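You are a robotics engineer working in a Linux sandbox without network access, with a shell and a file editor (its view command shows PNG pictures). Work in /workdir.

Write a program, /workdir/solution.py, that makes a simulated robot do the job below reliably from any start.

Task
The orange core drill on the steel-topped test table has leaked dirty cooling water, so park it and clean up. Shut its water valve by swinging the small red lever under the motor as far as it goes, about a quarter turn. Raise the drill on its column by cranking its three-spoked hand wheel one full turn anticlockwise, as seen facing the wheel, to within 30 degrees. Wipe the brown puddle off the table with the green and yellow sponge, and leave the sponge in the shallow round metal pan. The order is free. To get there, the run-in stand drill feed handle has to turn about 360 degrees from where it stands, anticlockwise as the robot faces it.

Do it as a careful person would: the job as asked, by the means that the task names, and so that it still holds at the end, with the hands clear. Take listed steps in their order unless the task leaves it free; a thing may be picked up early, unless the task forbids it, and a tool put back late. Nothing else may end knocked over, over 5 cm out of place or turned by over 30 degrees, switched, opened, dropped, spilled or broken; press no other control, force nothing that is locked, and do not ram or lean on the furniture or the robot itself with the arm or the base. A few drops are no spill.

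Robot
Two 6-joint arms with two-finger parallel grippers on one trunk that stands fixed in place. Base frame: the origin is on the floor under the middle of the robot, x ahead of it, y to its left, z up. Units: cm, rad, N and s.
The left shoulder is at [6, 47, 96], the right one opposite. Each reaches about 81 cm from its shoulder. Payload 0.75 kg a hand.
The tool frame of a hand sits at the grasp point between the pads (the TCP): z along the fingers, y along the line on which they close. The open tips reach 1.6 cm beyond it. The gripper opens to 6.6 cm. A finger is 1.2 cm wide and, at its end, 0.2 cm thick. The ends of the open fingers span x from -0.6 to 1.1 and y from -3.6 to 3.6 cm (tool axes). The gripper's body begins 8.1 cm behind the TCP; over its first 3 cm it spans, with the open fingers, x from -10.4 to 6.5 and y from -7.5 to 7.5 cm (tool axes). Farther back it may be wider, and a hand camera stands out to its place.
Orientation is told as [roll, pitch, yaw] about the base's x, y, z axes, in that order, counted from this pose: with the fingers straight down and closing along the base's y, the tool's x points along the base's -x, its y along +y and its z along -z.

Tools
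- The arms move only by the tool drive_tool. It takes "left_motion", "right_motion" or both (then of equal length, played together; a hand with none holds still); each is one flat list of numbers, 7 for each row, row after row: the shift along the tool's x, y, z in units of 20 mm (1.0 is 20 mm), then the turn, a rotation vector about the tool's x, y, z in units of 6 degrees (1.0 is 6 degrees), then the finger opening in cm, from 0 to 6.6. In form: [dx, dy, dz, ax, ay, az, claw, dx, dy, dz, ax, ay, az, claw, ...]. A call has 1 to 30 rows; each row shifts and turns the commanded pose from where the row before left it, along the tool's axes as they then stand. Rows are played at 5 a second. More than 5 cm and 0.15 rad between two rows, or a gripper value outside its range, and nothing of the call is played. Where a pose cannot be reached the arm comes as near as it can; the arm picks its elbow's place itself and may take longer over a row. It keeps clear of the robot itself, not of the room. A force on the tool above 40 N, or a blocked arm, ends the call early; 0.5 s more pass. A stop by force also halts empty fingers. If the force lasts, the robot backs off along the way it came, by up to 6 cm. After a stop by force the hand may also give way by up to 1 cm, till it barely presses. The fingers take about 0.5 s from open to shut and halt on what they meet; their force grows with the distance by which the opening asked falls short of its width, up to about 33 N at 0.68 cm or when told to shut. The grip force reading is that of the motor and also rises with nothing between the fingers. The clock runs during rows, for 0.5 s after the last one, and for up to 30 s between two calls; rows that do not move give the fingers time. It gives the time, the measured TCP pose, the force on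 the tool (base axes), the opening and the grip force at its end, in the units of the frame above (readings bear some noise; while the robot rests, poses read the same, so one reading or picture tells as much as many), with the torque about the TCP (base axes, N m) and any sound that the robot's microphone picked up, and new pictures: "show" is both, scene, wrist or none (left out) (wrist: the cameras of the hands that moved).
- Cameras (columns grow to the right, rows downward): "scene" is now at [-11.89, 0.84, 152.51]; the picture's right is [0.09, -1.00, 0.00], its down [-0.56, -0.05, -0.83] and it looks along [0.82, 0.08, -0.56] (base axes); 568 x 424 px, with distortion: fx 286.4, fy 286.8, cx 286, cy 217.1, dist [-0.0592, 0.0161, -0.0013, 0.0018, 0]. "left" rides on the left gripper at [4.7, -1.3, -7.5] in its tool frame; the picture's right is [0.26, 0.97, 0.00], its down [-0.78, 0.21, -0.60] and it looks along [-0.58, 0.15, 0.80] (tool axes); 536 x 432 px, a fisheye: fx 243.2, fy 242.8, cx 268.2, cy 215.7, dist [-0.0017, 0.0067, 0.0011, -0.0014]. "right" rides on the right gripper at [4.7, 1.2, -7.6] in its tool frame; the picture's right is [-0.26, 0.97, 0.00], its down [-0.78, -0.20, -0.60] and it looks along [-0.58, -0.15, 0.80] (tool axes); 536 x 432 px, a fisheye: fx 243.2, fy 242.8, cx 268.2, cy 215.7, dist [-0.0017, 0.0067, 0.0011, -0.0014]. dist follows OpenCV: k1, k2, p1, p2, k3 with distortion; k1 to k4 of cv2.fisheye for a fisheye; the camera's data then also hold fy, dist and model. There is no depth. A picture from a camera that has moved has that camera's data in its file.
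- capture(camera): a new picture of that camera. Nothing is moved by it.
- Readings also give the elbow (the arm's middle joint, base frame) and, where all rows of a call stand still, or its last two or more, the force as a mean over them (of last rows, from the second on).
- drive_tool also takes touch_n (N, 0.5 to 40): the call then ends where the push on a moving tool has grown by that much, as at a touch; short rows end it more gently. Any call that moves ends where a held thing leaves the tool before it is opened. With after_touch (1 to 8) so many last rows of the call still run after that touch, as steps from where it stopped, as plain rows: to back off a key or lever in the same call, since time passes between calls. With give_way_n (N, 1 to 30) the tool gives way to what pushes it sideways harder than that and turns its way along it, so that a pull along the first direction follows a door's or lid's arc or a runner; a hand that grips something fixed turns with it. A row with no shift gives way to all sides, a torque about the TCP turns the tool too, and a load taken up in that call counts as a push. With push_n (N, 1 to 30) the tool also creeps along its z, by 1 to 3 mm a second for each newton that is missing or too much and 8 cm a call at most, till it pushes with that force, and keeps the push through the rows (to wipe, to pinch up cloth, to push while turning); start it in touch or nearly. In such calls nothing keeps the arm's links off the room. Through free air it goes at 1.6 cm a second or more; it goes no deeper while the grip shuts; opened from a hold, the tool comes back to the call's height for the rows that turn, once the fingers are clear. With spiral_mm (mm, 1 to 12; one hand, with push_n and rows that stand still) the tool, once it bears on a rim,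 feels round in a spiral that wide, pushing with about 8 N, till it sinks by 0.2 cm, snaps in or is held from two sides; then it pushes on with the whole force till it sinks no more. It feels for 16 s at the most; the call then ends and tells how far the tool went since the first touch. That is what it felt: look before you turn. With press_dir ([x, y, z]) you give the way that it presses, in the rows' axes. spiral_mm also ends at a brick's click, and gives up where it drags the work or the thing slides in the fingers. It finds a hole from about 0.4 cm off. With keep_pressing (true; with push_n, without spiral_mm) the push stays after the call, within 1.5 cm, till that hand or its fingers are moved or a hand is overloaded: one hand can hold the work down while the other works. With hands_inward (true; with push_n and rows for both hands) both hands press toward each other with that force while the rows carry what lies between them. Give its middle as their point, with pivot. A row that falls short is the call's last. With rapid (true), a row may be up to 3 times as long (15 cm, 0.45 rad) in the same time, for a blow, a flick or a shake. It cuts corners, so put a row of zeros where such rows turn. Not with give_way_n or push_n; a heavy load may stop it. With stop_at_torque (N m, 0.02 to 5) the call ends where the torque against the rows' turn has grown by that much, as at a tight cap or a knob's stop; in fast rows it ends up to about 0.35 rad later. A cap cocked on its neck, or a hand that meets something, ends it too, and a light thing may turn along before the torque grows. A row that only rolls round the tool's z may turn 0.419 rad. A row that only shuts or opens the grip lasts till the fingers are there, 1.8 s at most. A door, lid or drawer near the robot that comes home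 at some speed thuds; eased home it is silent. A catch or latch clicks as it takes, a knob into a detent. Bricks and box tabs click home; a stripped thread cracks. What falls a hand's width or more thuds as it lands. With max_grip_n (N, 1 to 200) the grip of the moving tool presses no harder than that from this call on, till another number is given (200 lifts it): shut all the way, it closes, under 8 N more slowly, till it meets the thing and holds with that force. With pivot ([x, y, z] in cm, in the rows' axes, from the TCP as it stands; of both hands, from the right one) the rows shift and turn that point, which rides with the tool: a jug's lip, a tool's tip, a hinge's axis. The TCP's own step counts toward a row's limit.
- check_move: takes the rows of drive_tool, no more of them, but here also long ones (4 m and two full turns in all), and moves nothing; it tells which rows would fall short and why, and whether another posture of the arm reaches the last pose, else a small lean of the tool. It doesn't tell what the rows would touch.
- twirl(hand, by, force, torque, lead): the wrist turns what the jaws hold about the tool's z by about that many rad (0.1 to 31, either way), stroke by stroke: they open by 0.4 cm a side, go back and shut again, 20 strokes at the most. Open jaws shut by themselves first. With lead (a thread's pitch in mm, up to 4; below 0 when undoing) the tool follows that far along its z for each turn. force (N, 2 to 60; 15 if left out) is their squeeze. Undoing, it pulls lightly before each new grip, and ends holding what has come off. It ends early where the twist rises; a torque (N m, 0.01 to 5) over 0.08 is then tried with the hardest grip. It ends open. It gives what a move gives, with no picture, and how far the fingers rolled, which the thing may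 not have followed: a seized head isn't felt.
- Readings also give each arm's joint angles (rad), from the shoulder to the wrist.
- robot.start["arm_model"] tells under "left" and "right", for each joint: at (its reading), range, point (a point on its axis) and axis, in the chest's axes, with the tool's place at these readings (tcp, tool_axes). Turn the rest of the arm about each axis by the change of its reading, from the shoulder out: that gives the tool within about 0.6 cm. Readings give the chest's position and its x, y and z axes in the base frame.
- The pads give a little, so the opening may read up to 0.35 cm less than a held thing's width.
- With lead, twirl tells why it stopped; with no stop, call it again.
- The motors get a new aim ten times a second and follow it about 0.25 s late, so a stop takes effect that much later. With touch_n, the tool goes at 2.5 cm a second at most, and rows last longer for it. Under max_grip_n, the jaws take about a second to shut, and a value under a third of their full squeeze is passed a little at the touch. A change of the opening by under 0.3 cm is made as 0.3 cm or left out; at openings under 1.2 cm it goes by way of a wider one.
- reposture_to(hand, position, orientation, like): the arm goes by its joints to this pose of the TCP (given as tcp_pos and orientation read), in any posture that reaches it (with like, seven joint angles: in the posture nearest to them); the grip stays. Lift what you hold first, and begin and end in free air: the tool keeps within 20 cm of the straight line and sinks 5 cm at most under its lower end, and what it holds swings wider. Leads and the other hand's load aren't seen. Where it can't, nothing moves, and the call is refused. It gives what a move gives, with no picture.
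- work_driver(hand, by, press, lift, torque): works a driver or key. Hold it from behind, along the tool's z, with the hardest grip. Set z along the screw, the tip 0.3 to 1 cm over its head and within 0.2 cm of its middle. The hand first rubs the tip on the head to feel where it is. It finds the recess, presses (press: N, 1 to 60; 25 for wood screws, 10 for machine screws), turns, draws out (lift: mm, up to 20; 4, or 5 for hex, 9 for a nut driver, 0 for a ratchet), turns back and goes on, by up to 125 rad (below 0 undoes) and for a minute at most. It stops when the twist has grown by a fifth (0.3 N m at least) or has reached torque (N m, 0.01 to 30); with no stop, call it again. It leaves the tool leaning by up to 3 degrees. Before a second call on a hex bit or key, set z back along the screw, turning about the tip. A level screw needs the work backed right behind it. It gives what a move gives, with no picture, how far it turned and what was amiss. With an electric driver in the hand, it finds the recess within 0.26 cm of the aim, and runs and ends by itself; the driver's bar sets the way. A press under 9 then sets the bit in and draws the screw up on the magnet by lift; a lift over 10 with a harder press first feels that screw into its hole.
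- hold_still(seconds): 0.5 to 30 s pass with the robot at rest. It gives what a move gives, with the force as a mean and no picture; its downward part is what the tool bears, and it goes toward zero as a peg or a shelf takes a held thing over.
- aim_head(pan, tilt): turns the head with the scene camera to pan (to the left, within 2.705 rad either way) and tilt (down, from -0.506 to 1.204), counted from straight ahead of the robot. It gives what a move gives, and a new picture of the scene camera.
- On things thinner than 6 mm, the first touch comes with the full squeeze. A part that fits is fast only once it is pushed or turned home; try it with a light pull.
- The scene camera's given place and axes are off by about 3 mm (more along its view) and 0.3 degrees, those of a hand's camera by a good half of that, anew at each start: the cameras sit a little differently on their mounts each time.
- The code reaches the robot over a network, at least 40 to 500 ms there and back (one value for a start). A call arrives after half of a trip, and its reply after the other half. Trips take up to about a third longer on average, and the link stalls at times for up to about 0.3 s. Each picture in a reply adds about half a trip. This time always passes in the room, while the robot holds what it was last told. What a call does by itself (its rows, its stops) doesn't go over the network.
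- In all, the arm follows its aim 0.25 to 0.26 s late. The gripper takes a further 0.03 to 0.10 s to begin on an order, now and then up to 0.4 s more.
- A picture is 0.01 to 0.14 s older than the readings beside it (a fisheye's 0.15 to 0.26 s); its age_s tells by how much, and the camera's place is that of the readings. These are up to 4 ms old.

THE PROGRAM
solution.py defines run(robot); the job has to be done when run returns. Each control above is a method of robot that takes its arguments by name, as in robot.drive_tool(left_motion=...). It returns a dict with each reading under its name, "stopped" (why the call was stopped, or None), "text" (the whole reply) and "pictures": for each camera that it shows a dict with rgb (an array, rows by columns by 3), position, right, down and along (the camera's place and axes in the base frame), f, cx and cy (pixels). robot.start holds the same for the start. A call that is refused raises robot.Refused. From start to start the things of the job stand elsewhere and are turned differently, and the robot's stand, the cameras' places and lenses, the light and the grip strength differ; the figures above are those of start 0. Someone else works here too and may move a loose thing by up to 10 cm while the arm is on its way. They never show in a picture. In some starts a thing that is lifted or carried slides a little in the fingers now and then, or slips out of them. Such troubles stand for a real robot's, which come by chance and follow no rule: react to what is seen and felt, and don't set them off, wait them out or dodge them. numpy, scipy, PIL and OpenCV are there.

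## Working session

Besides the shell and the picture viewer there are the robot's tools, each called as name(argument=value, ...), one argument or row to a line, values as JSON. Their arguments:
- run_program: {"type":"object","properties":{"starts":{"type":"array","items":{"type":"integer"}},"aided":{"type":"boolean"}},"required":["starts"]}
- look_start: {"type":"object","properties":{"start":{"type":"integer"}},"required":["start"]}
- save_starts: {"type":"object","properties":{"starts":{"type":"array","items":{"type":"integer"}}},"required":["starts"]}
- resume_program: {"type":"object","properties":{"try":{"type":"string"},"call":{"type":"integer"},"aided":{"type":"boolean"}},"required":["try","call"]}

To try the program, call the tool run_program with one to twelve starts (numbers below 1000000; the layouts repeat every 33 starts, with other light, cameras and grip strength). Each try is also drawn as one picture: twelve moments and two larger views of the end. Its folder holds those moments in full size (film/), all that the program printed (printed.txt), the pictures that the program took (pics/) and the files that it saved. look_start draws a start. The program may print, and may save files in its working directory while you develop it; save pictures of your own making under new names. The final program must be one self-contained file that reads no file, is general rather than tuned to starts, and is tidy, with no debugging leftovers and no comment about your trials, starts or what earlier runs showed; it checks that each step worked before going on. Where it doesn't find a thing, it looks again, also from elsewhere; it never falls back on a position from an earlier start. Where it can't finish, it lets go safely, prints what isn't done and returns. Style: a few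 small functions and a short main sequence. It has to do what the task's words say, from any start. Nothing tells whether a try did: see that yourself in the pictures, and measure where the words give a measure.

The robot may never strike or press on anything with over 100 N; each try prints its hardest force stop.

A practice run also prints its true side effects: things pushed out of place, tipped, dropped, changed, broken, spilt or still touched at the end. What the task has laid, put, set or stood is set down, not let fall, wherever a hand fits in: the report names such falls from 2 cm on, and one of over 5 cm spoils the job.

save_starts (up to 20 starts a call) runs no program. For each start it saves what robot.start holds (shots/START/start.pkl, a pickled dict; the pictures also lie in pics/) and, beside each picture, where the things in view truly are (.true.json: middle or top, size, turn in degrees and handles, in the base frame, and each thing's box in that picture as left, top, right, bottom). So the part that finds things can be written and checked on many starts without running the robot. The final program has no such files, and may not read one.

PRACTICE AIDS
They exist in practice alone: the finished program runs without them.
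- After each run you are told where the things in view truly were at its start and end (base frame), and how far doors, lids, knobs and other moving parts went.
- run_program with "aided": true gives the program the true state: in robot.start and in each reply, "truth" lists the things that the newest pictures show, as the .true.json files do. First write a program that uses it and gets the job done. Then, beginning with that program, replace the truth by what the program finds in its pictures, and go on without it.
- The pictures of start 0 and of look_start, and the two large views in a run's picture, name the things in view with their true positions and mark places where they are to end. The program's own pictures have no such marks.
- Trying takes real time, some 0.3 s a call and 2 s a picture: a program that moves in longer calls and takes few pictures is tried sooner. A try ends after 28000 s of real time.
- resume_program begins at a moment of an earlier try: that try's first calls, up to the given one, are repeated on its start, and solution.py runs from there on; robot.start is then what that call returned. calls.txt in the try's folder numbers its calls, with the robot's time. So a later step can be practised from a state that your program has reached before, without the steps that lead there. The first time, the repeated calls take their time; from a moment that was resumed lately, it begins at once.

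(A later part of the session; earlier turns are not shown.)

run_program(
  starts=[443,444,445,446,448,450,451,452,453,454,455,456],
)

```text
start 443: the program ran to its end; ended at 211 s after 139 calls; force stops 0; side effects: none; picture: runs/053_start443/film.png
truly, at the start (base frame, cm): run-in stand drill water valve middle [73.3, -32.5, 92.1], turned to 80.0 degrees (shut 0.0, open 80.0); run-in stand drill feed handle middle [66.2, -24.2, 108.5], turned to 0.1 degrees (shut 0.0, open 360.0); sponge middle [68.0, 30.3, 73.6]; drip pan middle [51.5, 28.0, 73.5], turned -90.0 degrees
truly, at the end (base frame, cm): run-in stand drill water valve middle [73.3, -30.9, 102.9], turned to 0.0 degrees (shut 0.0, open 80.0); run-in stand drill feed handle middle [66.2, -24.2, 117.1], turned to -352.4 degrees (shut 0.0, open 360.0); sponge middle [52.4, 28.4, 73.9]; drip pan middle [52.1, 28.7, 73.5], turned -88.0 degrees
truly, parts that move: run-in stand drill water valve turns from 0 (shut) to 80 (open) degrees: 80 at the start, -0 to 80 on the way, 0 at the end; run-in stand drill feed handle turns from 0 (shut) to 360 (open) degrees: 0.1 at the start, -353.4 to 0.3 on the way, -352.4 at the end; run-in stand drill carriage slides from 0 (shut) to 260 (open) mm: -0 at the start, -0.1 to 86.3 on the way, 86.1 at the end; run-in stand drill switch turns from -25 (shut) to 25 (open) degrees: -25 at the start, -25 to -25 on the way, -25 at the end; run-in stand drill carriage lock turns from 0 (shut) to 180 (open) degrees: 0 at the start, 0 to 0 on the way, -0 at the end; run-in stand drill spindle turns from 0 (shut) to 360 (open) degrees: 0 at the start, 0 to 0 on the way, 0 at the end; run-in stand power switch turns from 0 (shut) to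 90 (open) degrees: 0 at the start, 0 to 0 on the way, 0 at the end; run-in stand volts dial turns from 0 (shut) to 180 (open) degrees: 0 at the start, 0 to 0 on the way, 0 at the end

start 444: the program ran to its end; ended at 227 s after 149 calls; force stops 2, the hardest at 40 N; side effects: none; picture: runs/053_start444/film.png
truly, at the start (base frame, cm): run-in stand drill water valve middle [73.3, -32.5, 92.1], turned to 80.0 degrees (shut 0.0, open 80.0); run-in stand drill feed handle middle [66.2, -24.2, 108.5], turned to 0.1 degrees (shut 0.0, open 360.0); sponge middle [70.3, 30.6, 73.6]; drip pan middle [51.5, 28.0, 73.5], turned -90.0 degrees
truly, at the end (base frame, cm): run-in stand drill water valve middle [73.3, -30.9, 102.8], turned to 0.0 degrees (shut 0.0, open 80.0); run-in stand drill feed handle middle [66.2, -24.2, 117.0], turned to -349.8 degrees (shut 0.0, open 360.0); sponge middle [51.6, 28.0, 73.9]; drip pan middle [51.4, 27.8, 73.5], turned -90.0 degrees
truly, parts that move: run-in stand drill water valve turns from 0 (shut) to 80 (open) degrees: 80 at the start, -0 to 80 on the way, 0 at the end; run-in stand drill feed handle turns from 0 (shut) to 360 (open) degrees: 0.1 at the start, -350.6 to 2.8 on the way, -349.8 at the end; run-in stand drill carriage slides from 0 (shut) to 260 (open) mm: -0 at the start, -0.7 to 85.7 on the way, 85.5 at the end; run-in stand drill switch turns from -25 (shut) to 25 (open) degrees: -25 at the start, -25 to -25 on the way, -25 at the end; run-in stand drill carriage lock turns from 0 (shut) to 180 (open) degrees: 0 at the start, 0 to 0 on the way, -0 at the end; run-in stand drill spindle turns from 0 (shut) to 360 (open) degrees: 0 at the start, 0 to 0 on the way, 0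 at the end; run-in stand power switch turns from 0 (shut) to 90 (open) degrees: 0 at the start, 0 to 0 on the way, 0 at the end; run-in stand volts dial turns from 0 (shut) to 180 (open) degrees: 0 at the start, 0 to 0 on the way, 0 at the end

start 445: the program ran to its end; ended at 273 s after 152 calls; force stops 3, the hardest at 40 N; side effects: none; picture: runs/053_start445/film.png
truly, at the start (base frame, cm): run-in stand drill water valve middle [73.3, -32.5, 92.1], turned to 80.0 degrees (shut 0.0, open 80.0); run-in stand drill feed handle middle [66.2, -24.2, 108.5], turned to 0.1 degrees (shut 0.0, open 360.0); sponge middle [67.8, 29.6, 73.6]; drip pan middle [51.5, 28.0, 73.5], turned -90.0 degrees
truly, at the end (base frame, cm): run-in stand drill water valve middle [73.3, -30.9, 102.8], turned to 0.0 degrees (shut 0.0, open 80.0); run-in stand drill feed handle middle [66.2, -24.2, 117.0], turned to -348.8 degrees (shut 0.0, open 360.0); sponge middle [52.4, 27.5, 73.9]; drip pan middle [52.1, 27.7, 73.5], turned -90.0 degrees
truly, parts that move: run-in stand drill water valve turns from 0 (shut) to 80 (open) degrees: 80 at the start, -0 to 80 on the way, 0 at the end; run-in stand drill feed handle turns from 0 (shut) to 360 (open) degrees: 0.1 at the start, -349.7 to 0.4 on the way, -348.8 at the end; run-in stand drill carriage slides from 0 (shut) to 260 (open) mm: -0 at the start, -0.1 to 85.4 on the way, 85.2 at the end; run-in stand drill switch turns from -25 (shut) to 25 (open) degrees: -25 at the start, -25 to -25 on the way, -25 at the end; run-in stand drill carriage lock turns from 0 (shut) to 180 (open) degrees: 0 at the start, 0 to 0 on the way, -0 at the end; run-in stand drill spindle turns from 0 (shut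) to 360 (open) degrees: 0 at the start, 0 to 0 on the way, 0 at the end; run-in stand power switch turns from 0 (shut) to 90 (open) degrees: 0 at the start, 0 to 0 on the way, 0 at the end; run-in stand volts dial turns from 0 (shut) to 180 (open) degrees: 0 at the start, 0 to 0 on the way, 0 at the end

start 446: the program ran to its end; ended at 251 s after 145 calls; force stops 1, the hardest at 40 N; side effects: none; picture: runs/053_start446/film.png
truly, at the start (base frame, cm): run-in stand drill water valve middle [73.3, -32.5, 92.1], turned to 80.0 degrees (shut 0.0, open 80.0); run-in stand drill feed handle middle [66.2, -24.2, 108.5], turned to 0.1 degrees (shut 0.0, open 360.0); sponge middle [65.2, 29.7, 73.6]; drip pan middle [51.5, 28.0, 73.5], turned -90.0 degrees
truly, at the end (base frame, cm): run-in stand drill water valve middle [73.3, -30.9, 102.8], turned to 0.0 degrees (shut 0.0, open 80.0); run-in stand drill feed handle middle [66.2, -24.2, 117.0], turned to -346.8 degrees (shut 0.0, open 360.0); sponge middle [52.6, 28.4, 73.9]; drip pan middle [51.9, 28.7, 73.5], turned -89.0 degrees
truly, parts that move: run-in stand drill water valve turns from 0 (shut) to 80 (open) degrees: 80 at the start, -0 to 80 on the way, 0 at the end; run-in stand drill feed handle turns from 0 (shut) to 360 (open) degrees: 0.1 at the start, -347.6 to 0.1 on the way, -346.8 at the end; run-in stand drill carriage slides from 0 (shut) to 260 (open) mm: -0 at the start, -0 to 84.9 on the way, 84.7 at the end; run-in stand drill switch turns from -25 (shut) to 25 (open) degrees: -25 at the start, -25 to -25 on the way, -25 at the end; run-in stand drill carriage lock turns from 0 (shut) to 180 (open) degrees: 0 at the start, 0 to 0 on the way, -0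 at the end; run-in stand drill spindle turns from 0 (shut) to 360 (open) degrees: 0 at the start, 0 to 0 on the way, 0 at the end; run-in stand power switch turns from 0 (shut) to 90 (open) degrees: 0 at the start, 0 to 0 on the way, 0 at the end; run-in stand volts dial turns from 0 (shut) to 180 (open) degrees: 0 at the start, 0 to 0 on the way, 0 at the end

start 448: the program ran to its end; ended at 222 s after 143 calls; force stops 3, the hardest at 40 N; side effects: none; picture: runs/053_start448/film.png
truly, at the start (base frame, cm): run-in stand drill water valve middle [73.3, -27.5, 92.1], turned to 80.0 degrees (shut 0.0, open 80.0); run-in stand drill feed handle middle [66.2, -19.2, 108.5], turned to 0.1 degrees (shut 0.0, open 360.0); sponge middle [67.6, 35.1, 73.6]; drip pan middle [51.8, 36.0, 73.5], turned -14.0 degrees
truly, at the end (base frame, cm): run-in stand drill water valve middle [73.3, -25.9, 103.1], turned to 0.0 degrees (shut 0.0, open 80.0); run-in stand drill feed handle middle [66.2, -19.2, 117.3], turned to -362.0 degrees (shut 0.0, open 360.0); sponge middle [52.9, 35.1, 73.9]; drip pan middle [52.1, 36.0, 73.5], turned -14.0 degrees
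truly, parts that move: run-in stand drill water valve turns from 0 (shut) to 80 (open) degrees: 80 at the start, -0 to 80 on the way, 0 at the end; run-in stand drill feed handle turns from 0 (shut) to 360 (open) degrees: 0.1 at the start, -363 to 0.3 on the way, -362 at the end; run-in stand drill carriage slides from 0 (shut) to 260 (open) mm: -0 at the start, -0.1 to 88.7 on the way, 88.5 at the end; run-in stand drill switch turns from -25 (shut) to 25 (open) degrees: -25 at the start, -25 to -25 on the way, -25 at the end; run-in stand drill carriage lock turns from 0 (shut) to 180 (open) degrees: 0 at the start, 0 to 0 on the way, -0 at the end; run-in stand drill spindle turns from 0 (shut) to 360 (open) degrees: 0 at the start, 0 to 0 on the way, 0 at the end; run-in stand volts dial turns from 0 (shut) to 180 (open) degrees: 0 at the start, 0 to 0 on the way, 0 at the end; run-in stand power switch turns from 0 (shut) to 90 (open) degrees: 0 at the start, 0 to 0 on the way, 0 at the end

start 450: the program ran to its end; ended at 262 s after 146 calls; force stops 2, the hardest at 40 N; side effects: none; picture: runs/053_start450/film.png
truly, at the start (base frame, cm): run-in stand drill water valve middle [73.3, -32.5, 92.1], turned to 80.0 degrees (shut 0.0, open 80.0); run-in stand drill feed handle middle [66.2, -24.2, 108.5], turned to 0.1 degrees (shut 0.0, open 360.0); sponge middle [70.4, 31.7, 73.6]; drip pan middle [54.2, 31.2, 73.5], turned -101.0 degrees
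truly, at the end (base frame, cm): run-in stand drill water valve middle [73.3, -30.9, 103.2], turned to 0.0 degrees (shut 0.0, open 80.0); run-in stand drill feed handle middle [66.2, -24.2, 117.4], turned to -364.5 degrees (shut 0.0, open 360.0); sponge middle [53.3, 30.7, 73.9]; drip pan middle [54.5, 31.2, 73.5], turned -100.0 degrees
truly, parts that move: run-in stand drill water valve turns from 0 (shut) to 80 (open) degrees: 80 at the start, -0 to 80 on the way, 0 at the end; run-in stand drill feed handle turns from 0 (shut) to 360 (open) degrees: 0.1 at the start, -365.3 to 0.5 on the way, -364.5 at the end; run-in stand drill carriage slides from 0 (shut) to 260 (open) mm: -0 at the start, -0.1 to 89.3 on the way, 89.1 at the end; run-in stand drill switch turns from -25 (shut) to 25 (open) degrees: -25 at the start, -25 to -25 on the way, -25 at the end; run-in stand drill carriage lock turns from 0 (shut) to 180 (open) degrees: 0 at the start, 0 to 0 on the way, -0 at the end; run-in stand drill spindle turns from 0 (shut) to 360 (open) degrees: 0 at the start, 0 to 0 on the way, 0 at the end; run-in stand volts dial turns from 0 (shut) to 180 (open) degrees: 0 at the start, 0 to 0 on the way, 0 at the end; run-in stand power switch turns from 0 (shut) to 90 (open) degrees: 0 at the start, 0 to 0 on the way, 0 at the end

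start 451: the program ran to its end; ended at 935 s after 563 calls; force stops 17, the hardest at 67 N; side effects: none; picture: runs/053_start451/film.png
truly, at the start (base frame, cm): run-in stand drill water valve middle [73.3, -32.5, 92.1], turned to 80.0 degrees (shut 0.0, open 80.0); run-in stand drill feed handle middle [66.2, -24.2, 108.5], turned to 0.1 degrees (shut 0.0, open 360.0); sponge middle [69.8, 28.9, 73.6]; drip pan middle [51.5, 28.0, 73.5], turned -90.0 degrees
truly, at the end (base frame, cm): run-in stand drill water valve middle [73.3, -30.9, 94.2], turned to 0.0 degrees (shut 0.0, open 80.0); run-in stand drill feed handle middle [66.2, -24.2, 108.4], turned to 5.3 degrees (shut 0.0, open 360.0); sponge middle [51.7, 28.0, 73.9]; drip pan middle [51.4, 27.7, 73.5], turned -90.0 degrees
truly, parts that move: run-in stand drill water valve turns from 0 (shut) to 80 (open) degrees: 80 at the start, -0 to 80 on the way, 0 at the end; run-in stand drill feed handle turns from 0 (shut) to 360 (open) degrees: 0.1 at the start, 0.1 to 5.3 on the way, 5.3 at the end; run-in stand drill switch turns from -25 (shut) to 25 (open) degrees: -25 at the start, -25 to -25 on the way, -25 at the end; run-in stand drill carriage slides from 0 (shut) to 260 (open) mm: -0 at the start, -1.3 to -0 on the way, -1.3 at the end; run-in stand drill carriage lock turns from 0 (shut) to 180 (open) degrees: 0 at the start, 0 to 0 on the way, -0 at the end; run-in stand drill spindle turns from 0 (shut) to 360 (open) degrees: 0 at the start, 0 to 0 on the way, 0 at the end; run-in stand power switch turns from 0 (shut) to 90 (open) degrees: 0 at the start, 0 to 0 on the way, 0 at the end; run-in stand volts dial turns from 0 (shut) to 180 (open) degrees: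 0 at the start, 0 to 0 on the way, 0 at the end

start 452: the program ran to its end; ended at 230 s after 154 calls; force stops 2, the hardest at 40 N; side effects: none; picture: runs/053_start452/film.png
truly, at the start (base frame, cm): run-in stand drill water valve middle [73.3, -27.5, 92.1], turned to 80.0 degrees (shut 0.0, open 80.0); run-in stand drill feed handle middle [66.2, -19.2, 108.5], turned to 0.1 degrees (shut 0.0, open 360.0); sponge middle [65.2, 32.2, 73.6]; drip pan middle [51.5, 33.0, 73.5], turned -90.0 degrees
truly, at the end (base frame, cm): run-in stand drill water valve middle [73.3, -25.9, 102.7], turned to 0.0 degrees (shut 0.0, open 80.0); run-in stand drill feed handle middle [66.2, -19.2, 116.9], turned to -343.9 degrees (shut 0.0, open 360.0); sponge middle [49.9, 32.8, 73.9]; drip pan middle [50.5, 32.9, 73.5], turned -89.0 degrees
truly, parts that move: run-in stand drill water valve turns from 0 (shut) to 80 (open) degrees: 80 at the start, -0 to 80 on the way, 0 at the end; run-in stand drill feed handle turns from 0 (shut) to 360 (open) degrees: 0.1 at the start, -344.8 to 0.2 on the way, -343.9 at the end; run-in stand drill carriage slides from 0 (shut) to 260 (open) mm: -0 at the start, -0.1 to 84.3 on the way, 84 at the end; run-in stand drill switch turns from -25 (shut) to 25 (open) degrees: -25 at the start, -25 to -25 on the way, -25 at the end; run-in stand drill spindle turns from 0 (shut) to 360 (open) degrees: 0 at the start, 0 to 0 on the way, 0 at the end; run-in stand drill carriage lock turns from 0 (shut) to 180 (open) degrees: 0 at the start, 0 to 0 on the way, -0 at the end; run-in stand power switch turns from 0 (shut) to 90 (open) degrees: 0 at the start, 0 to 0 on the way, 0 at the end; run-in stand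 volts dial turns from 0 (shut) to 180 (open) degrees: 0 at the start, 0 to 0 on the way, 0 at the end

start 453: the program ran to its end; ended at 229 s after 155 calls; force stops 2, the hardest at 40 N; side effects: none; picture: runs/053_start453/film.png
truly, at the start (base frame, cm): run-in stand drill water valve middle [73.3, -32.5, 92.1], turned to 80.0 degrees (shut 0.0, open 80.0); run-in stand drill feed handle middle [66.2, -24.2, 108.5], turned to 0.1 degrees (shut 0.0, open 360.0); sponge middle [69.6, 29.0, 73.6]; drip pan middle [53.2, 30.1, 73.5], turned -73.0 degrees
truly, at the end (base frame, cm): run-in stand drill water valve middle [73.3, -30.9, 103.4], turned to 0.0 degrees (shut 0.0, open 80.0); run-in stand drill feed handle middle [66.2, -24.2, 117.6], turned to -372.9 degrees (shut 0.0, open 360.0); sponge middle [53.6, 30.3, 73.9]; drip pan middle [53.3, 29.9, 73.5], turned -72.0 degrees
truly, parts that move: run-in stand drill water valve turns from 0 (shut) to 80 (open) degrees: 80 at the start, -0 to 80 on the way, 0 at the end; run-in stand drill feed handle turns from 0 (shut) to 360 (open) degrees: 0.1 at the start, -373.6 to 0.4 on the way, -372.9 at the end; run-in stand drill carriage slides from 0 (shut) to 260 (open) mm: -0 at the start, -0.1 to 91.3 on the way, 91.1 at the end; run-in stand drill switch turns from -25 (shut) to 25 (open) degrees: -25 at the start, -25 to -25 on the way, -25 at the end; run-in stand drill carriage lock turns from 0 (shut) to 180 (open) degrees: 0 at the start, 0 to 0 on the way, -0 at the end; run-in stand drill spindle turns from 0 (shut) to 360 (open) degrees: 0 at the start, 0 to 0 on the way, 0 at the end; run-in stand volts dial turns from 0 (shut) to 180 (open) degrees: 0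 at the start, 0 to 0 on the way, 0 at the end; run-in stand power switch turns from 0 (shut) to 90 (open) degrees: 0 at the start, 0 to 0 on the way, 0 at the end

start 454: the program ran to its end; ended at 266 s after 144 calls; force stops 1, the hardest at 40 N; side effects: none; picture: runs/053_start454/film.png
truly, at the start (base frame, cm): run-in stand drill water valve middle [73.3, -32.5, 92.1], turned to 80.0 degrees (shut 0.0, open 80.0); run-in stand drill feed handle middle [66.2, -24.2, 108.5], turned to 0.1 degrees (shut 0.0, open 360.0); sponge middle [67.9, 25.9, 73.6]; drip pan middle [53.3, 31.6, 73.5], turned -5.0 degrees
truly, at the end (base frame, cm): run-in stand drill water valve middle [73.3, -30.9, 102.7], turned to 0.0 degrees (shut 0.0, open 80.0); run-in stand drill feed handle middle [66.2, -24.2, 116.9], turned to -345.0 degrees (shut 0.0, open 360.0); sponge middle [54.1, 31.1, 73.9]; drip pan middle [53.5, 31.8, 73.5], turned -4.0 degrees
truly, parts that move: run-in stand drill water valve turns from 0 (shut) to 80 (open) degrees: 80 at the start, -0 to 80 on the way, 0 at the end; run-in stand drill feed handle turns from 0 (shut) to 360 (open) degrees: 0.1 at the start, -345.9 to 0.5 on the way, -345 at the end; run-in stand drill carriage slides from 0 (shut) to 260 (open) mm: -0 at the start, -0.1 to 84.5 on the way, 84.3 at the end; run-in stand drill switch turns from -25 (shut) to 25 (open) degrees: -25 at the start, -25 to -25 on the way, -25 at the end; run-in stand drill carriage lock turns from 0 (shut) to 180 (open) degrees: 0 at the start, 0 to 0 on the way, -0 at the end; run-in stand drill spindle turns from 0 (shut) to 360 (open) degrees: 0 at the start, 0 to 0 on the way, 0 at the end; run-in stand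 power switch turns from 0 (shut) to 90 (open) degrees: 0 at the start, 0 to 0 on the way, 0 at the end; run-in stand volts dial turns from 0 (shut) to 180 (open) degrees: 0 at the start, 0 to 0 on the way, 0 at the end

start 455: the program ran to its end; ended at 191 s after 129 calls; force stops 2, the hardest at 40 N; side effects: none; picture: runs/053_start455/film.png
truly, at the start (base frame, cm): run-in stand drill water valve middle [73.3, -32.5, 92.1], turned to 80.0 degrees (shut 0.0, open 80.0); run-in stand drill feed handle middle [66.2, -24.2, 108.5], turned to 0.1 degrees (shut 0.0, open 360.0); sponge middle [68.5, 31.3, 73.6]; drip pan middle [51.5, 28.0, 73.5], turned -90.0 degrees
truly, at the end (base frame, cm): run-in stand drill water valve middle [73.3, -30.9, 103.2], turned to 0.0 degrees (shut 0.0, open 80.0); run-in stand drill feed handle middle [66.2, -24.2, 117.4], turned to -363.5 degrees (shut 0.0, open 360.0); sponge middle [51.7, 28.1, 73.9]; drip pan middle [51.6, 28.1, 73.5], turned -89.0 degrees
truly, parts that move: run-in stand drill water valve turns from 0 (shut) to 80 (open) degrees: 80 at the start, -0 to 80 on the way, 0 at the end; run-in stand drill feed handle turns from 0 (shut) to 360 (open) degrees: 0.1 at the start, -364.6 to 1.6 on the way, -363.5 at the end; run-in stand drill switch turns from -25 (shut) to 25 (open) degrees: -25 at the start, -25 to -25 on the way, -25 at the end; run-in stand drill carriage slides from 0 (shut) to 260 (open) mm: -0 at the start, -0.4 to 89.1 on the way, 88.8 at the end; run-in stand drill carriage lock turns from 0 (shut) to 180 (open) degrees: 0 at the start, 0 to 0 on the way, -0 at the end; run-in stand drill spindle turns from 0 (shut) to 360 (open) degrees: 0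 at the start, 0 to 0 on the way, 0 at the end; run-in stand volts dial turns from 0 (shut) to 180 (open) degrees: 0 at the start, 0 to 0 on the way, 0 at the end; run-in stand power switch turns from 0 (shut) to 90 (open) degrees: 0 at the start, 0 to 0 on the way, -0 at the end

start 456: the program ran to its end; ended at 190 s after 133 calls; force stops 1, the hardest at 40 N; side effects: none; picture: runs/053_start456/film.png
truly, at the start (base frame, cm): run-in stand drill water valve middle [73.3, -32.5, 92.1], turned to 80.0 degrees (shut 0.0, open 80.0); run-in stand drill feed handle middle [66.2, -24.2, 108.5], turned to 0.1 degrees (shut 0.0, open 360.0); sponge middle [65.5, 32.5, 73.6]; drip pan middle [51.5, 28.0, 73.5], turned -90.0 degrees
truly, at the end (base frame, cm): run-in stand drill water valve middle [73.3, -30.9, 102.8], turned to 0.0 degrees (shut 0.0, open 80.0); run-in stand drill feed handle middle [66.2, -24.2, 117.0], turned to -349.2 degrees (shut 0.0, open 360.0); sponge middle [52.0, 28.0, 73.9]; drip pan middle [51.5, 28.0, 73.5], turned -90.0 degrees
truly, parts that move: run-in stand drill water valve turns from 0 (shut) to 80 (open) degrees: 80 at the start, -0 to 80 on the way, 0 at the end; run-in stand drill feed handle turns from 0 (shut) to 360 (open) degrees: 0.1 at the start, -350 to 0.1 on the way, -349.2 at the end; run-in stand drill carriage slides from 0 (shut) to 260 (open) mm: -0 at the start, -0 to 85.5 on the way, 85.3 at the end; run-in stand drill switch turns from -25 (shut) to 25 (open) degrees: -25 at the start, -25 to -25 on the way, -25 at the end; run-in stand drill carriage lock turns from 0 (shut) to 180 (open) degrees: 0 at the start, 0 to 0 on the way, -0 at the end; run-in stand drill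 spindle turns from 0 (shut) to 360 (open) degrees: 0 at the start, 0 to 0 on the way, 0 at the end; run-in stand power switch turns from 0 (shut) to 90 (open) degrees: 0 at the start, 0 to 0 on the way, 0 at the end; run-in stand volts dial turns from 0 (shut) to 180 (open) degrees: 0 at the start, 0 to 0 on the way, 0 at the end
```

```bash
cd /workdir; ls runs | tail -20; ls runs/053_start451; cat runs/053_start451/printed.txt | tail -30; grep -n -i -E "seen_turn|stroke|STOP|fit" runs/053_start451/log.txt | head -120
```

```text
051_start440
051_start441
051_start442
051_start447
051_start449
051_start457
051_start468
052_start449
053_start443
053_start444
053_start445
053_start446
053_start448
053_start450
053_start451
053_start452
053_start453
053_start454
053_start455
053_start456
calls.txt
film
film.png
log.pkl
log.txt
pics
printed.txt
solution.py
view_001.pkl
view_002.pkl
view_003.pkl
view_004.pkl
view_005.pkl
view_006.pkl
view_007.pkl
view_008.pkl
view_009.pkl
view_010.pkl
view_011.pkl
view_012.pkl
view_013.pkl
view_014.pkl
view_015.pkl
view_016.pkl
view_017.pkl
view_018.pkl
view_019.pkl
view_020.pkl
view_021.pkl
view_022.pkl
view_023.pkl
view_024.pkl
view_025.pkl
view_026.pkl
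view_027.pkl
view_028.pkl
view_029.pkl
view_030.pkl
view_031.pkl
view_032.pkl
view_033.pkl
view_034.pkl
view_035.pkl
view_036.pkl
view_037.pkl
view_038.pkl
view_039.pkl
view_040.pkl
view_041.pkl
view_042.pkl
view_043.pkl
view_044.pkl
view_045.pkl
view_046.pkl
view_047.pkl
view_048.pkl
view_049.pkl
view_050.pkl
view_051.pkl
view_052.pkl
view_053.pkl
view_054.pkl
view_055.pkl
view_056.pkl
view_057.pkl
view_058.pkl
view_059.pkl
view_060.pkl
view_061.pkl
view_062.pkl
view_063.pkl
view_064.pkl
view_065.pkl
view_066.pkl
view_067.pkl
view_068.pkl
view_069.pkl
view_070.pkl
view_071.pkl
view_072.pkl
view_073.pkl
view_074.pkl
view_075.pkl
view_076.pkl
view_077.pkl
view_078.pkl
view_079.pkl
view_080.pkl
view_081.pkl
view_082.pkl
view_083.pkl
view_084.pkl
view_085.pkl
view_086.pkl
view_087.pkl
view_088.pkl
view_089.pkl
view_090.pkl
view_091.pkl
view_092.pkl
view_093.pkl
view_094.pkl
view_095.pkl
view_096.pkl
view_097.pkl
view_098.pkl
view_099.pkl
view_100.pkl
view_101.pkl
view_102.pkl
view_103.pkl
view_104.pkl
view_105.pkl
view_106.pkl
view_107.pkl
view_108.pkl
view_109.pkl
view_110.pkl
1:   > seen_turn None
2:   > seen_turn 1.0
5:   > seen_turn -0.0
6:  6.6 r travel<stroke<rais n1 [-23.5  -7.3 121.1] lag [0.  0.2 0.4] F [ 0 -2  5] op 6.6/0 [ 9 -9 90 36 48  6]  
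7: 10.2 r travel<stroke<rais n1 [-18.7 -18.  112.1] lag [-0.1  0.1  0.2] F [ 0 -2  3] op 6.6/0 [ 28  11  90 108 -74  17]  
8: 11.7 r travel<stroke<rais n1 [-16.9 -10.  103.8] lag [0.2 0.3 0.6] F [-13  -9  -2] op 6.6/0 [ 34  23  83 113 -74  24]  
9: 12.9 r travel<stroke<rais n1 [-16.3  -8.2 104.2] lag [0.1 0.3 0.7] F [-14 -10  -2] op 6.6/0 [ 36  25  80 114 -74  25]  
10:      view 2 right hand_view<stroke<raise_drill<carry_out 
11:   > seen_turn 0.9
12: 15.9 r move<stroke<raise_ n6 [-11.8 -12.4 101.9] lag [0.4 0.  0.9] F [-16  -7   0] op 6.6/0 [ 29  29  78 112 -67  25]  
13: 18.0 r grip<stroke<raise_ n3 [-11.6 -12.3 101.9] lag [ 0.2 -0.1  0.8] F [-10  -6   0] op 1.6/0 [ 28  29  78 111 -67  25]  
14: 19.2 r crank<stroke<raise n1 [-11.7 -12.4 101.8] lag [0.1 0.  1.1] F [-13  -8  -2] op 1.6/0 [ 28  29  78 112 -67  24]  
15: 21.3 r grip<stroke<raise_ n3 [-11.7 -12.4 101.8] lag [0.1 0.  1.2] F [-13  -8  -2] op 6.6/0 [ 28  29  78 113 -67  24]  
16: 23.3 r stroke<raise_drill n5 [-15.8  -7.8 103.7] lag [-0.4 -0.2  2.3] F [14 10 -3] op 6.6/0 [ 36  27  78 114 -75  24]  
18:   > seen_turn 2.0
19: 25.6 r travel<stroke<rais n1 [-16.   -8.  103.4] lag [-0.2 -0.1  1.7] F [14 10  0] op 6.6/0 [ 36  26  79 113 -75  24]  
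20: 27.1 r move<stroke<raise_ n2 [-16.2  -8.2 104.7] lag [-0.2 -0.1  2.3] F [13  8 -1] op 6.6/0 [ 36  25  80 113 -75  24]  
21:      view 4 right hand_view<stroke<raise_drill<carry_out 
22:   > seen_turn 4.5
23: 30.4 r move<stroke<raise_ n7 [-11.7 -13.  102.9] lag [ 0.3 -0.   0.8] F [-16  -8  -1] op 6.6/0 [ 28  29  78 109 -68  23]  
24: 32.4 r grip<stroke<raise_ n3 [-11.6 -12.9 102.9] lag [ 0.2 -0.1  0.9] F [-10  -5   1] op 1.6/0 [ 28  29  78 109 -68  23]  
25: 33.7 r crank<stroke<raise n1 [-11.7 -12.9 102.8] lag [0.1 0.  1.1] F [-13  -9  -2] op 1.6/0 [ 28  29  78 110 -69  22]  
26: 35.7 r grip<stroke<raise_ n3 [-11.6 -12.9 102.8] lag [0.1 0.  1.1] F [-11  -7  -2] op 6.5/0 [ 28  29  77 110 -69  22]  
27: 37.7 r stroke<raise_drill n5 [-15.7  -8.2 104.4] lag [-0.5 -0.2  2.3] F [15  9 -2] op 6.5/0 [ 36  27  78 111 -76  22]  
29:   > seen_turn 2.0
30: 39.8 r travel<stroke<rais n1 [-16.   -8.1 103.4] lag [-0.2 -0.   1.7] F [12  9  2] op 6.5/0 [ 36  27  79 112 -75  24]  
31: 41.2 r move<stroke<raise_ n2 [-16.2  -8.1 104.5] lag [-0.3 -0.1  2.3] F [12  9 -2] op 6.5/0 [ 36  25  80 113 -75  24]  
32:      view 6 right hand_view<stroke<raise_drill<carry_out 
33:   > seen_turn 5.5
34: 44.4 r move<stroke<raise_ n7 [-11.8 -13.1 103. ] lag [ 0.3 -0.   0.8] F [-16  -7  -2] op 6.5/0 [ 29  29  78 109 -69  23]  
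35: 46.4 r grip<stroke<raise_ n3 [-11.6 -13.  103. ] lag [ 0.1 -0.1  0.8] F [-16  -8  -1] op 1.6/0 [ 28  29  78 109 -69  23]  
36: 47.7 r crank<stroke<raise n1 [-11.7 -13.  103. ] lag [ 0.1 -0.   1.1] F [-13  -9  -2] op 1.6/0 [ 28  29  77 109 -69  22]  
37: 49.5 r grip<stroke<raise_ n3 [-11.7 -13.  103. ] lag [ 0.1 -0.   1.1] F [-7 -6  0] op 6.6/0 [ 28  29  77 109 -69  22]  
38: 51.5 r stroke<raise_drill n5 [-15.8  -8.2 104.5] lag [-0.4 -0.3  2.3] F [16 11 -1] op 6.6/0 [ 36  27  78 111 -77  22]  
40:   > seen_turn 2.0
41: 53.7 r travel<stroke<rais n1 [-16.   -8.  103.2] lag [-0.2 -0.2  1.9] F [14 10  0] op 6.6/0 [ 36  27  79 113 -75  23]  
42: 55.1 r move<stroke<raise_ n2 [-16.2  -8.1 104.7] lag [-0.2 -0.2  2.3] F [15 12  0] op 6.6/0 [ 36  25  79 113 -75  25]  
43:      view 8 right hand_view<stroke<raise_drill<carry_out 
44:   > seen_turn 1.5
45: 58.4 r move<stroke<raise_ n7 [-11.7 -12.5 102.1] lag [0.3 0.  0.8] F [-16  -7  -1] op 6.6/0 [ 28  29  78 111 -67  24]  
46: 60.5 r grip<stroke<raise_ n3 [-11.5 -12.4 102.2] lag [ 0.2 -0.   0.8] F [-14  -7   0] op 1.6/0 [ 28  29  78 111 -67  24]  
47: 61.7 r crank<stroke<raise n1 [-11.6 -12.4 102.1] lag [0.1 0.  1.1] F [-15  -8  -4] op 1.6/0 [ 28  29  77 112 -67  23]  
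48: 63.7 r grip<stroke<raise_ n3 [-11.6 -12.4 102.1] lag [0.1 0.  1. ] F [-11  -6  -2] op 6.6/0 [ 28  29  77 112 -67  23]  
49: 65.7 r stroke<raise_drill n5 [-15.7  -8.  103.9] lag [-0.4 -0.1  2.3] F [17 11 -2] op 6.6/0 [ 36  26  78 113 -75  23]  
51:   > seen_turn 2.1
52: 67.9 r travel<stroke<rais n1 [-15.9  -8.  103.5] lag [-0.2 -0.1  1.7] F [13  7  0] op 6.6/0 [ 36  26  79 113 -75  23]  
53: 69.3 r move<stroke<raise_ n2 [-16.1  -8.  104.5] lag [-0.4 -0.3  2.4] F [18 11 -2] op 6.6/0 [ 36  25  80 112 -75  24]  
54:      view 10 right hand_view<stroke<raise_drill<carry_out 
55:   > seen_turn 4.1
56: 72.7 r move<stroke<raise_ n7 [-11.8 -12.9 102.8] lag [0.4 0.  0.8] F [-16  -7  -1] op 6.6/0 [ 29  29  78 109 -68  23]  
57: 74.7 r grip<stroke<raise_ n3 [-11.7 -12.9 102.8] lag [ 0.3 -0.   0.7] F [-9 -5  0] op 1.6/0 [ 28  29  78 109 -68  23]  
58: 75.9 r crank<stroke<raise n1 [-11.8 -12.9 102.7] lag [0.1 0.  1.1] F [-14  -8  -4] op 1.6/0 [ 28  29  78 110 -69  22]  
59: 78.0 r grip<stroke<raise_ n3 [-11.8 -12.9 102.6] lag [ 0.1 -0.   1.2] F [-11  -6  -2] op 6.6/0 [ 28  29  77 111 -69  22]  
60: 80.0 r stroke<raise_drill n5 [-15.9  -8.1 104.4] lag [-0.4 -0.3  2.2] F [17 12 -2] op 6.6/0 [ 36  26  78 112 -76  22]  
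62:   > seen_turn 2.1
63: 82.1 r travel<stroke<rais n1 [-16.   -8.  103.7] lag [-0.2 -0.1  1.4] F [11  9  1] op 6.6/0 [ 36  26  79 113 -75  24]  
64: 83.6 r move<stroke<raise_ n2 [-16.2  -8.1 104.3] lag [-0.2 -0.2  2.3] F [16 12  0] op 6.6/0 [ 36  25  80 113 -75  24]  
65:      view 12 right hand_view<stroke<raise_drill<carry_out 
66:   > seen_turn 3.6
67: 86.8 r move<stroke<raise_ n7 [-11.7 -12.7 102.5] lag [ 0.3 -0.1  0.9] F [-15  -7  -1] op 6.6/0 [ 29  29  78 110 -68  24]  
68: 88.8 r grip<stroke<raise_ n3 [-11.6 -12.7 102.5] lag [ 0.2 -0.1  0.9] F [-10  -5   0] op 1.6/0 [ 29  29  78 110 -68  24]  
69: 90.1 r crank<stroke<raise n1 [-11.7 -12.7 102.5] lag [ 0.1 -0.   1.1] F [-14  -8  -3] op 1.6/0 [ 29  29  77 110 -68  22]  
70: 91.9 r grip<stroke<raise_ n3 [-11.7 -12.7 102.4] lag [ 0.1 -0.   1.1] F [-11  -7  -2] op 6.6/0 [ 29  29  77 111 -68  22]  
71: 93.9 r stroke<raise_drill n5 [-15.7  -8.  104.1] lag [-0.5 -0.2  2.3] F [16 10 -2] op 6.6/0 [ 36  27  78 112 -76  22]  
73:   > seen_turn 1.6
74: 96.1 r travel<stroke<rais n1 [-16.   -8.  103.2] lag [-0.2 -0.1  1.9] F [13 10  0] op 6.6/0 [ 36  27  79 113 -75  24]  
75: 97.6 r move<stroke<raise_ n2 [-16.2  -8.  104.8] lag [-0.2 -0.2  2.2] F [14 11 -1] op 6.6/0 [ 36  25  80 113 -75  24]  
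76:      view 14 right hand_view<stroke<raise_drill<carry_out 
77:   > seen_turn 6.6
78:100.8 r move<stroke<raise_ n7 [-11.8 -13.2 103.2] lag [ 0.4 -0.1  0.9] F [-16  -7  -1] op 6.6/0 [ 29  29  78 108 -70  23]  
79:102.6 r grip<stroke<raise_ n3 [-11.6 -13.2 103.2] lag [ 0.2 -0.1  0.9] F [-12  -7  -1] op 1.6/0 [ 28  29  78 107 -69  23]  
80:103.8 r crank<stroke<raise n1 [-11.7 -13.2 103.1] lag [ 0.1 -0.   1.1] F [-14  -9  -3] op 1.6/0 [ 28  29  78 108 -69  21]  
81:105.8 r grip<stroke<raise_ n3 [-11.7 -13.2 103.1] lag [ 0.1 -0.   1.1] F [-8 -5  0] op 6.6/0 [ 28  29  77 108 -69  21]  
82:107.9 r stroke<raise_drill n5 [-15.8  -8.4 104.5] lag [-0.4 -0.2  2.3] F [17 10 -2] op 6.6/0 [ 36  27  78 110 -77  21]  
84:   > seen_turn 1.6
85:110.1 r travel<stroke<rais n1 [-16.   -7.9 103. ] lag [-0.2 -0.2  2. ] F [16 13  0] op 6.6/0 [ 36  27  79 113 -75  24]  
86:111.5 r move<stroke<raise_ n2 [-16.3  -8.  104.7] lag [-0.2 -0.3  2.4] F [10  9 -2] op 6.6/0 [ 36  25  80 113 -75  25]  
87:      view 16 right hand_view<stroke<raise_drill<carry_out 
88:   > seen_turn 7.1
89:114.8 r move<stroke<raise_ n7 [-11.8 -13.4 103.4] lag [ 0.3 -0.   0.9] F [-16  -8   0] op 6.6/0 [ 29  29  78 107 -70  22]  
90:116.8 r grip<stroke<raise_ n3 [-11.7 -13.3 103.5] lag [ 0.2 -0.1  0.8] F [-13  -7  -1] op 1.6/0 [ 29  29  78 107 -70  22]  
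91:118.1 r crank<stroke<raise n1 [-11.7 -13.3 103.4] lag [ 0.1 -0.   1.1] F [-13  -8  -2] op 1.6/0 [ 29  29  77 108 -70  21]  
92:120.1 r grip<stroke<raise_ n3 [-11.7 -13.3 103.3] lag [ 0.1 -0.   1.1] F [-12  -8  -2] op 6.6/0 [ 29  29  77 108 -70  21]  
93:122.2 r stroke<raise_drill n5 [-15.8  -8.4 104.7] lag [-0.4 -0.2  2.3] F [16 10 -2] op 6.6/0 [ 36  27  78 110 -78  21]  
95:   > seen_turn 2.1
96:124.4 r travel<stroke<rais n1 [-16.   -7.9 103.2] lag [-0.2 -0.2  2. ] F [15 13  0] op 6.6/0 [ 36  27  79 113 -75  23]  
97:125.8 r move<stroke<raise_ n2 [-16.3  -8.1 104.7] lag [-0.3 -0.2  2.4] F [14 10 -1] op 6.6/0 [ 36  25  80 113 -75  25]  
98:      view 18 right hand_view<stroke<raise_drill<carry_out 
99:   > seen_turn 0.1
100:129.2 r move<stroke<raise_ n7 [-11.8 -12.2 101.8] lag [ 0.4 -0.   0.9] F [-16  -8  -1] op 6.6/0 [ 29  29  78 112 -67  25]  
101:131.0 r grip<stroke<raise_ n3 [-11.5 -12.3 101.8] lag [ 0.2 -0.   0.8] F [-8 -4  1] op 1.6/0 [ 28  29  78 112 -66  25]  
102:132.3 r crank<stroke<raise n1 [-11.6 -12.2 101.7] lag [ 0.1 -0.   1.1] F [-14  -8  -4] op 1.6/0 [ 28  29  78 113 -67  23]  
103:134.3 r grip<stroke<raise_ n3 [-11.7 -12.2 101.7] lag [ 0.1 -0.   1.2] F [-10  -5  -3] op 6.5/0 [ 28  29  77 113 -67  23]  
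104:136.4 r stroke<raise_drill n5 [-15.7  -7.9 103.7] lag [-0.4 -0.1  2.3] F [18 11 -2] op 6.5/0 [ 36  26  78 115 -74  23]  
107:   > seen_turn 1.7
108:140.2 r travel<stroke<rais n1 [-16.   -8.  103.8] lag [-0.2 -0.1  1.3] F [10  6  2] op 6.5/0 [ 36  26  79 113 -74  24]  
109:141.7 r move<stroke<raise_ n2 [-16.2  -8.2 104.1] lag [-0.3 -0.2  2.6] F [ 8  5 -5] op 6.5/0 [ 36  25  80 113 -75  24]  
110:      view 20 right hand_view<stroke<raise_drill<carry_out 
111:   > seen_turn 3.7
112:144.9 r move<stroke<raise_ n7 [-11.8 -12.8 102.7] lag [ 0.3 -0.   0.8] F [-17  -7   0] op 6.5/0 [ 29  29  78 109 -68  24]  
113:146.7 r grip<stroke<raise_ n3 [-11.6 -12.9 102.7] lag [ 0.2 -0.   0.8] F [-15  -7  -3] op 1.6/0 [ 28  29  78 109 -68  24]  
114:147.9 r crank<stroke<raise n1 [-11.7 -12.8 102.6] lag [ 0.1 -0.   1.1] F [-14  -9  -2] op 1.6/0 [ 28  29  77 110 -69  22]  
115:150.0 r grip<stroke<raise_ n3 [-11.7 -12.8 102.7] lag [ 0.1 -0.   1. ] F [-12  -7  -3] op 6.5/0 [ 28  29  77 110 -69  22]  
116:152.0 r stroke<raise_drill n5 [-15.8  -8.1 104.2] lag [-0.4 -0.3  2.3] F [14  9 -2] op 6.5/0 [ 36  27  78 112 -76  22]  
118:   > seen_turn 1.7
119:154.2 r travel<stroke<rais n1 [-16.   -7.9 103.5] lag [-0.1 -0.2  1.6] F [12  9  1] op 6.5/0 [ 36  27  79 113 -75  24]  
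120:155.7 r move<stroke<raise_ n2 [-16.2  -8.  104.4] lag [-0.2 -0.3  2.3] F [15 13  0] op 6.5/0 [ 36  25  80 113 -75  24]  
121:      view 22 right hand_view<stroke<raise_drill<carry_out 
122:   > seen_turn 4.2
123:158.9 r move<stroke<raise_ n7 [-11.7 -12.9 102.7] lag [ 0.3 -0.   0.9] F [-16  -7   0] op 6.5/0 [ 29  29  78 109 -69  24]  
124:160.7 r grip<stroke<raise_ n3 [-11.5 -12.9 102.7] lag [ 0.1 -0.1  0.9] F [-3 -1  2] op 1.6/0 [ 28  29  78 109 -68  24]  
125:161.9 r crank<stroke<raise n1 [-11.6 -12.9 102.6] lag [ 0.1 -0.   1.1] F [-14 -10  -2] op 1.6/0 [ 28  29  77 110 -68  22]  
126:164.0 r grip<stroke<raise_ n3 [-11.6 -12.9 102.6] lag [ 0.1 -0.   1.1] F [-7 -5  0] op 6.6/0 [ 28  29  77 110 -68  22]  
127:166.0 r stroke<raise_drill n5 [-15.7  -8.2 104.2] lag [-0.4 -0.2  2.3] F [16 11 -2] op 6.6/0 [ 36  27  79 111 -76  23]  
129:   > seen_turn 1.7
130:168.2 r travel<stroke<rais n1 [-16.   -8.  103.3] lag [-0.2 -0.1  1.8] F [13 11  0] op 6.6/0 [ 36  27  79 113 -75  24]  
131:169.6 r move<stroke<raise_ n2 [-16.2  -8.1 104.5] lag [-0.2 -0.1  2.3] F [14 11 -1] op 6.6/0 [ 36  25  80 113 -75  24]  
132:      view 24 right hand_view<stroke<raise_drill<carry_out 
133:   > seen_turn 6.7
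134:172.8 r move<stroke<raise_ n7 [-11.8 -13.3 103.3] lag [ 0.3 -0.1  0.9] F [-16  -7   0] op 6.6/0 [ 29  29  78 108 -70  22]  
```

```bash
cd /workdir; wc -l src/*; cat src/p4_drill.py
```

```text
  178 src/p1_base.py
  262 src/p2_arm.py
  145 src/p3_see.py
  104 src/p4_drill.py
   80 src/p5_valve.py
   75 src/p6_table.py
  114 src/p7_sponge.py
  256 src/p8_clean.py
   53 src/p9_main.py
 1267 total


# ---------------------------------------------------------------- the hand wheel

FULL_TURN = 357 * DEG
BRACE, CLASP, LOOSE = 15.0, 1.6, 2.0


def spoke_outline(view, spokes):
    """How plainly the picture shows both edges of a spoke, a steel rod with a black grip, in each frame."""
    along = np.arange(-10.5, 2.1, 0.5)
    radius = np.where(along > -3.3, 1.05, 0.6)[:, None]
    centres = carry(spokes, xyz(z=along))
    sight = centres - place(view.pose)
    side = unit(np.cross(spokes[..., None, :3, Z], sight))
    blur = 0.17 + 0.003 * norm(sight, axis=-1, keepdims=True)
    edges = []
    for sign in (-1, 1):
        inner, outer = (np.sqrt(view.colours(centres + sign * side * (radius + b))) for b in (-blur, blur))
        plain = np.where(along > -3.3, np.clip(11 - inner.max(0), -1, 3) / 3, 1)
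        edges.append(np.nan_to_num(np.minimum(norm(inner - outer, axis=0) / 5, 1) * plain).mean(-1))
    return np.minimum(*edges) + np.add(*edges) / 2


def seen_turn(view, bench, indices, doubt):
    """How far the wheel has been turned, by where these spokes' grips are seen; None if they are not."""
    angles, aside = grid(bench.turned + np.arange(-doubt, doubt, 0.5 * DEG), np.arange(-1.6, 1.7, 0.4))
    match = np.mean([spoke_outline(view, bench.spoke(i, angles) @ shift(xyz(y=aside))) for i in indices], 0)
    return (angles + aside / GRIP[Z, 3])[match.argmax()] if match.max() > 0.8 else None


def swung(wrist, spokes):
    """The poses of a hand that reaches from one wrist point to each of the spokes."""
    reach, outward = place(spokes) - wrist, spokes[..., :3, Z]
    across = reach - outward * (reach * outward).sum(-1, keepdims=True)
    z = across + outward * np.sqrt(HAND ** 2 - (across * across).sum(-1, keepdims=True))
    return frame(wrist + z, z, np.cross(outward, z))


def plan_stroke(arm):
    """The spoke, end angle, wrist point and wrist bend for a stroke that the wrist can make alone."""
    bench, plans = arm.bench, []
    left = FULL_TURN - bench.turned
    for index, share, way in zip(*grid(range(3), [1, 0.75, 0.5, 0.25], [-1, 1])):
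        angles = bench.turned + np.linspace(0, share * left / np.ceil(left / (140 * DEG)), 13)
        wrist = place(bench.carriage(angles[7])) + xyz(-24.7, 0, HUB_Z + 0.4)
        path = swung(wrist, bench.spoke(index, np.r_[angles, angles[-1] + 12 * DEG]))
        q, spare = arm.ease(np.r_[[path[0] @ BACK], path, [path[-2] @ BACK]], way)
        if spare > 0:
            room = min(arm.clearance(q[k + 1], bench.solids(angles[k], [index]), WIDE) for k in range(13))
            rightward = -place(path)[:, Y].mean() / GRIP[Z, 3]
            worth = angles[-1] - angles[0] + min(spare, 25 * DEG) + 0.3 * rightward - 0.05 * np.abs(q[0] - arm.q).max()
            plans += [(worth, index, angles[-1], wrist, way)] if room > 1 else []
    if not plans:
        raise Failed("no spoke of the hand wheel is within reach")
    return max(plans, key=lambda plan: plan[0])[1:]


def crank(arm, index, turned, until):
    """Turns the wheel by the gripped spoke: the wrist swings it round while the big joints brace.

    After a stop by force the hold is loosened, so that the pads can slide along the spoke."""
    bench, lead, stalls, ran = arm.bench, 2 * DEG, 0, True
    wrist = place(arm.pose @ inv(REACH))
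    while turned < until - 3 * DEG and stalls < 4 and arm.opening > arm.claw + 0.07:
        angles = np.linspace(turned, min(turned + 24 * DEG, until), 6)[1:]
        forces = BRACE * bench.spoke(index, angles)[:, :3, Y]
        aims = map(arm.straining, swung(wrist, bench.spoke(index, angles + lead)), forces)
        ran = arm.glide(*aims, step=1.8, claw=arm.claw if ran else LOOSE)
        near = turned + np.arange(-30, 60, 0.5) * DEG
        now = near[norm(place(bench.spoke(index, near)) - place(arm.pose), axis=1).argmin()]
        lead = min(lead + 0.7 * (angles[-1] - now), 14 * DEG) if ran else lead
        stalls = 0 if now > turned + 2 * DEG else stalls + 1
        bench.turned = turned = now
    arm.glide(shift(xyz(z=1)) @ arm.pose)


def stroke(arm):
    """Grips a spoke, cranks it as far as the wrist allows and lets go."""
    bench = arm.bench
    index, until, wrist, way = plan_stroke(arm)
    ready = swung(wrist, bench.spoke(index, bench.turned)) @ BACK
    arm.travel(ready, way)
    arm.move(ready, 1.0)
    turned = seen_turn(hand_view(arm), bench, [index], 8 * DEG) or bench.turned
    if arm.move(swung(wrist, bench.spoke(index, turned)), 0.5):
        arm.grip(CLASP)
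        crank(arm, index, turned, until)
        arm.grip(WIDE)
    elif arm.stopped == "out of reach":
        arm.balked = np.vstack([arm.balked, arm.joints(ready, way)])
    arm.glide(arm.aim @ BACK)


def raise_drill(arm):
    """Cranks the wheel stroke by stroke, till it is seen to have made its full turn."""
    bench = arm.bench
    for _ in range(9):
        bench.turned = seen_turn(scene_view(arm.robot, bench), bench, range(3), 30 * DEG) or bench.turned
        if bench.turned > FULL_TURN - 12 * DEG:
            break
        stroke(arm)
    if abs(bench.turned - FULL_TURN) > 25 * DEG:
        raise Failed(f"the hand wheel has turned {bench.turned / DEG:.0f} degrees instead of 360")
```

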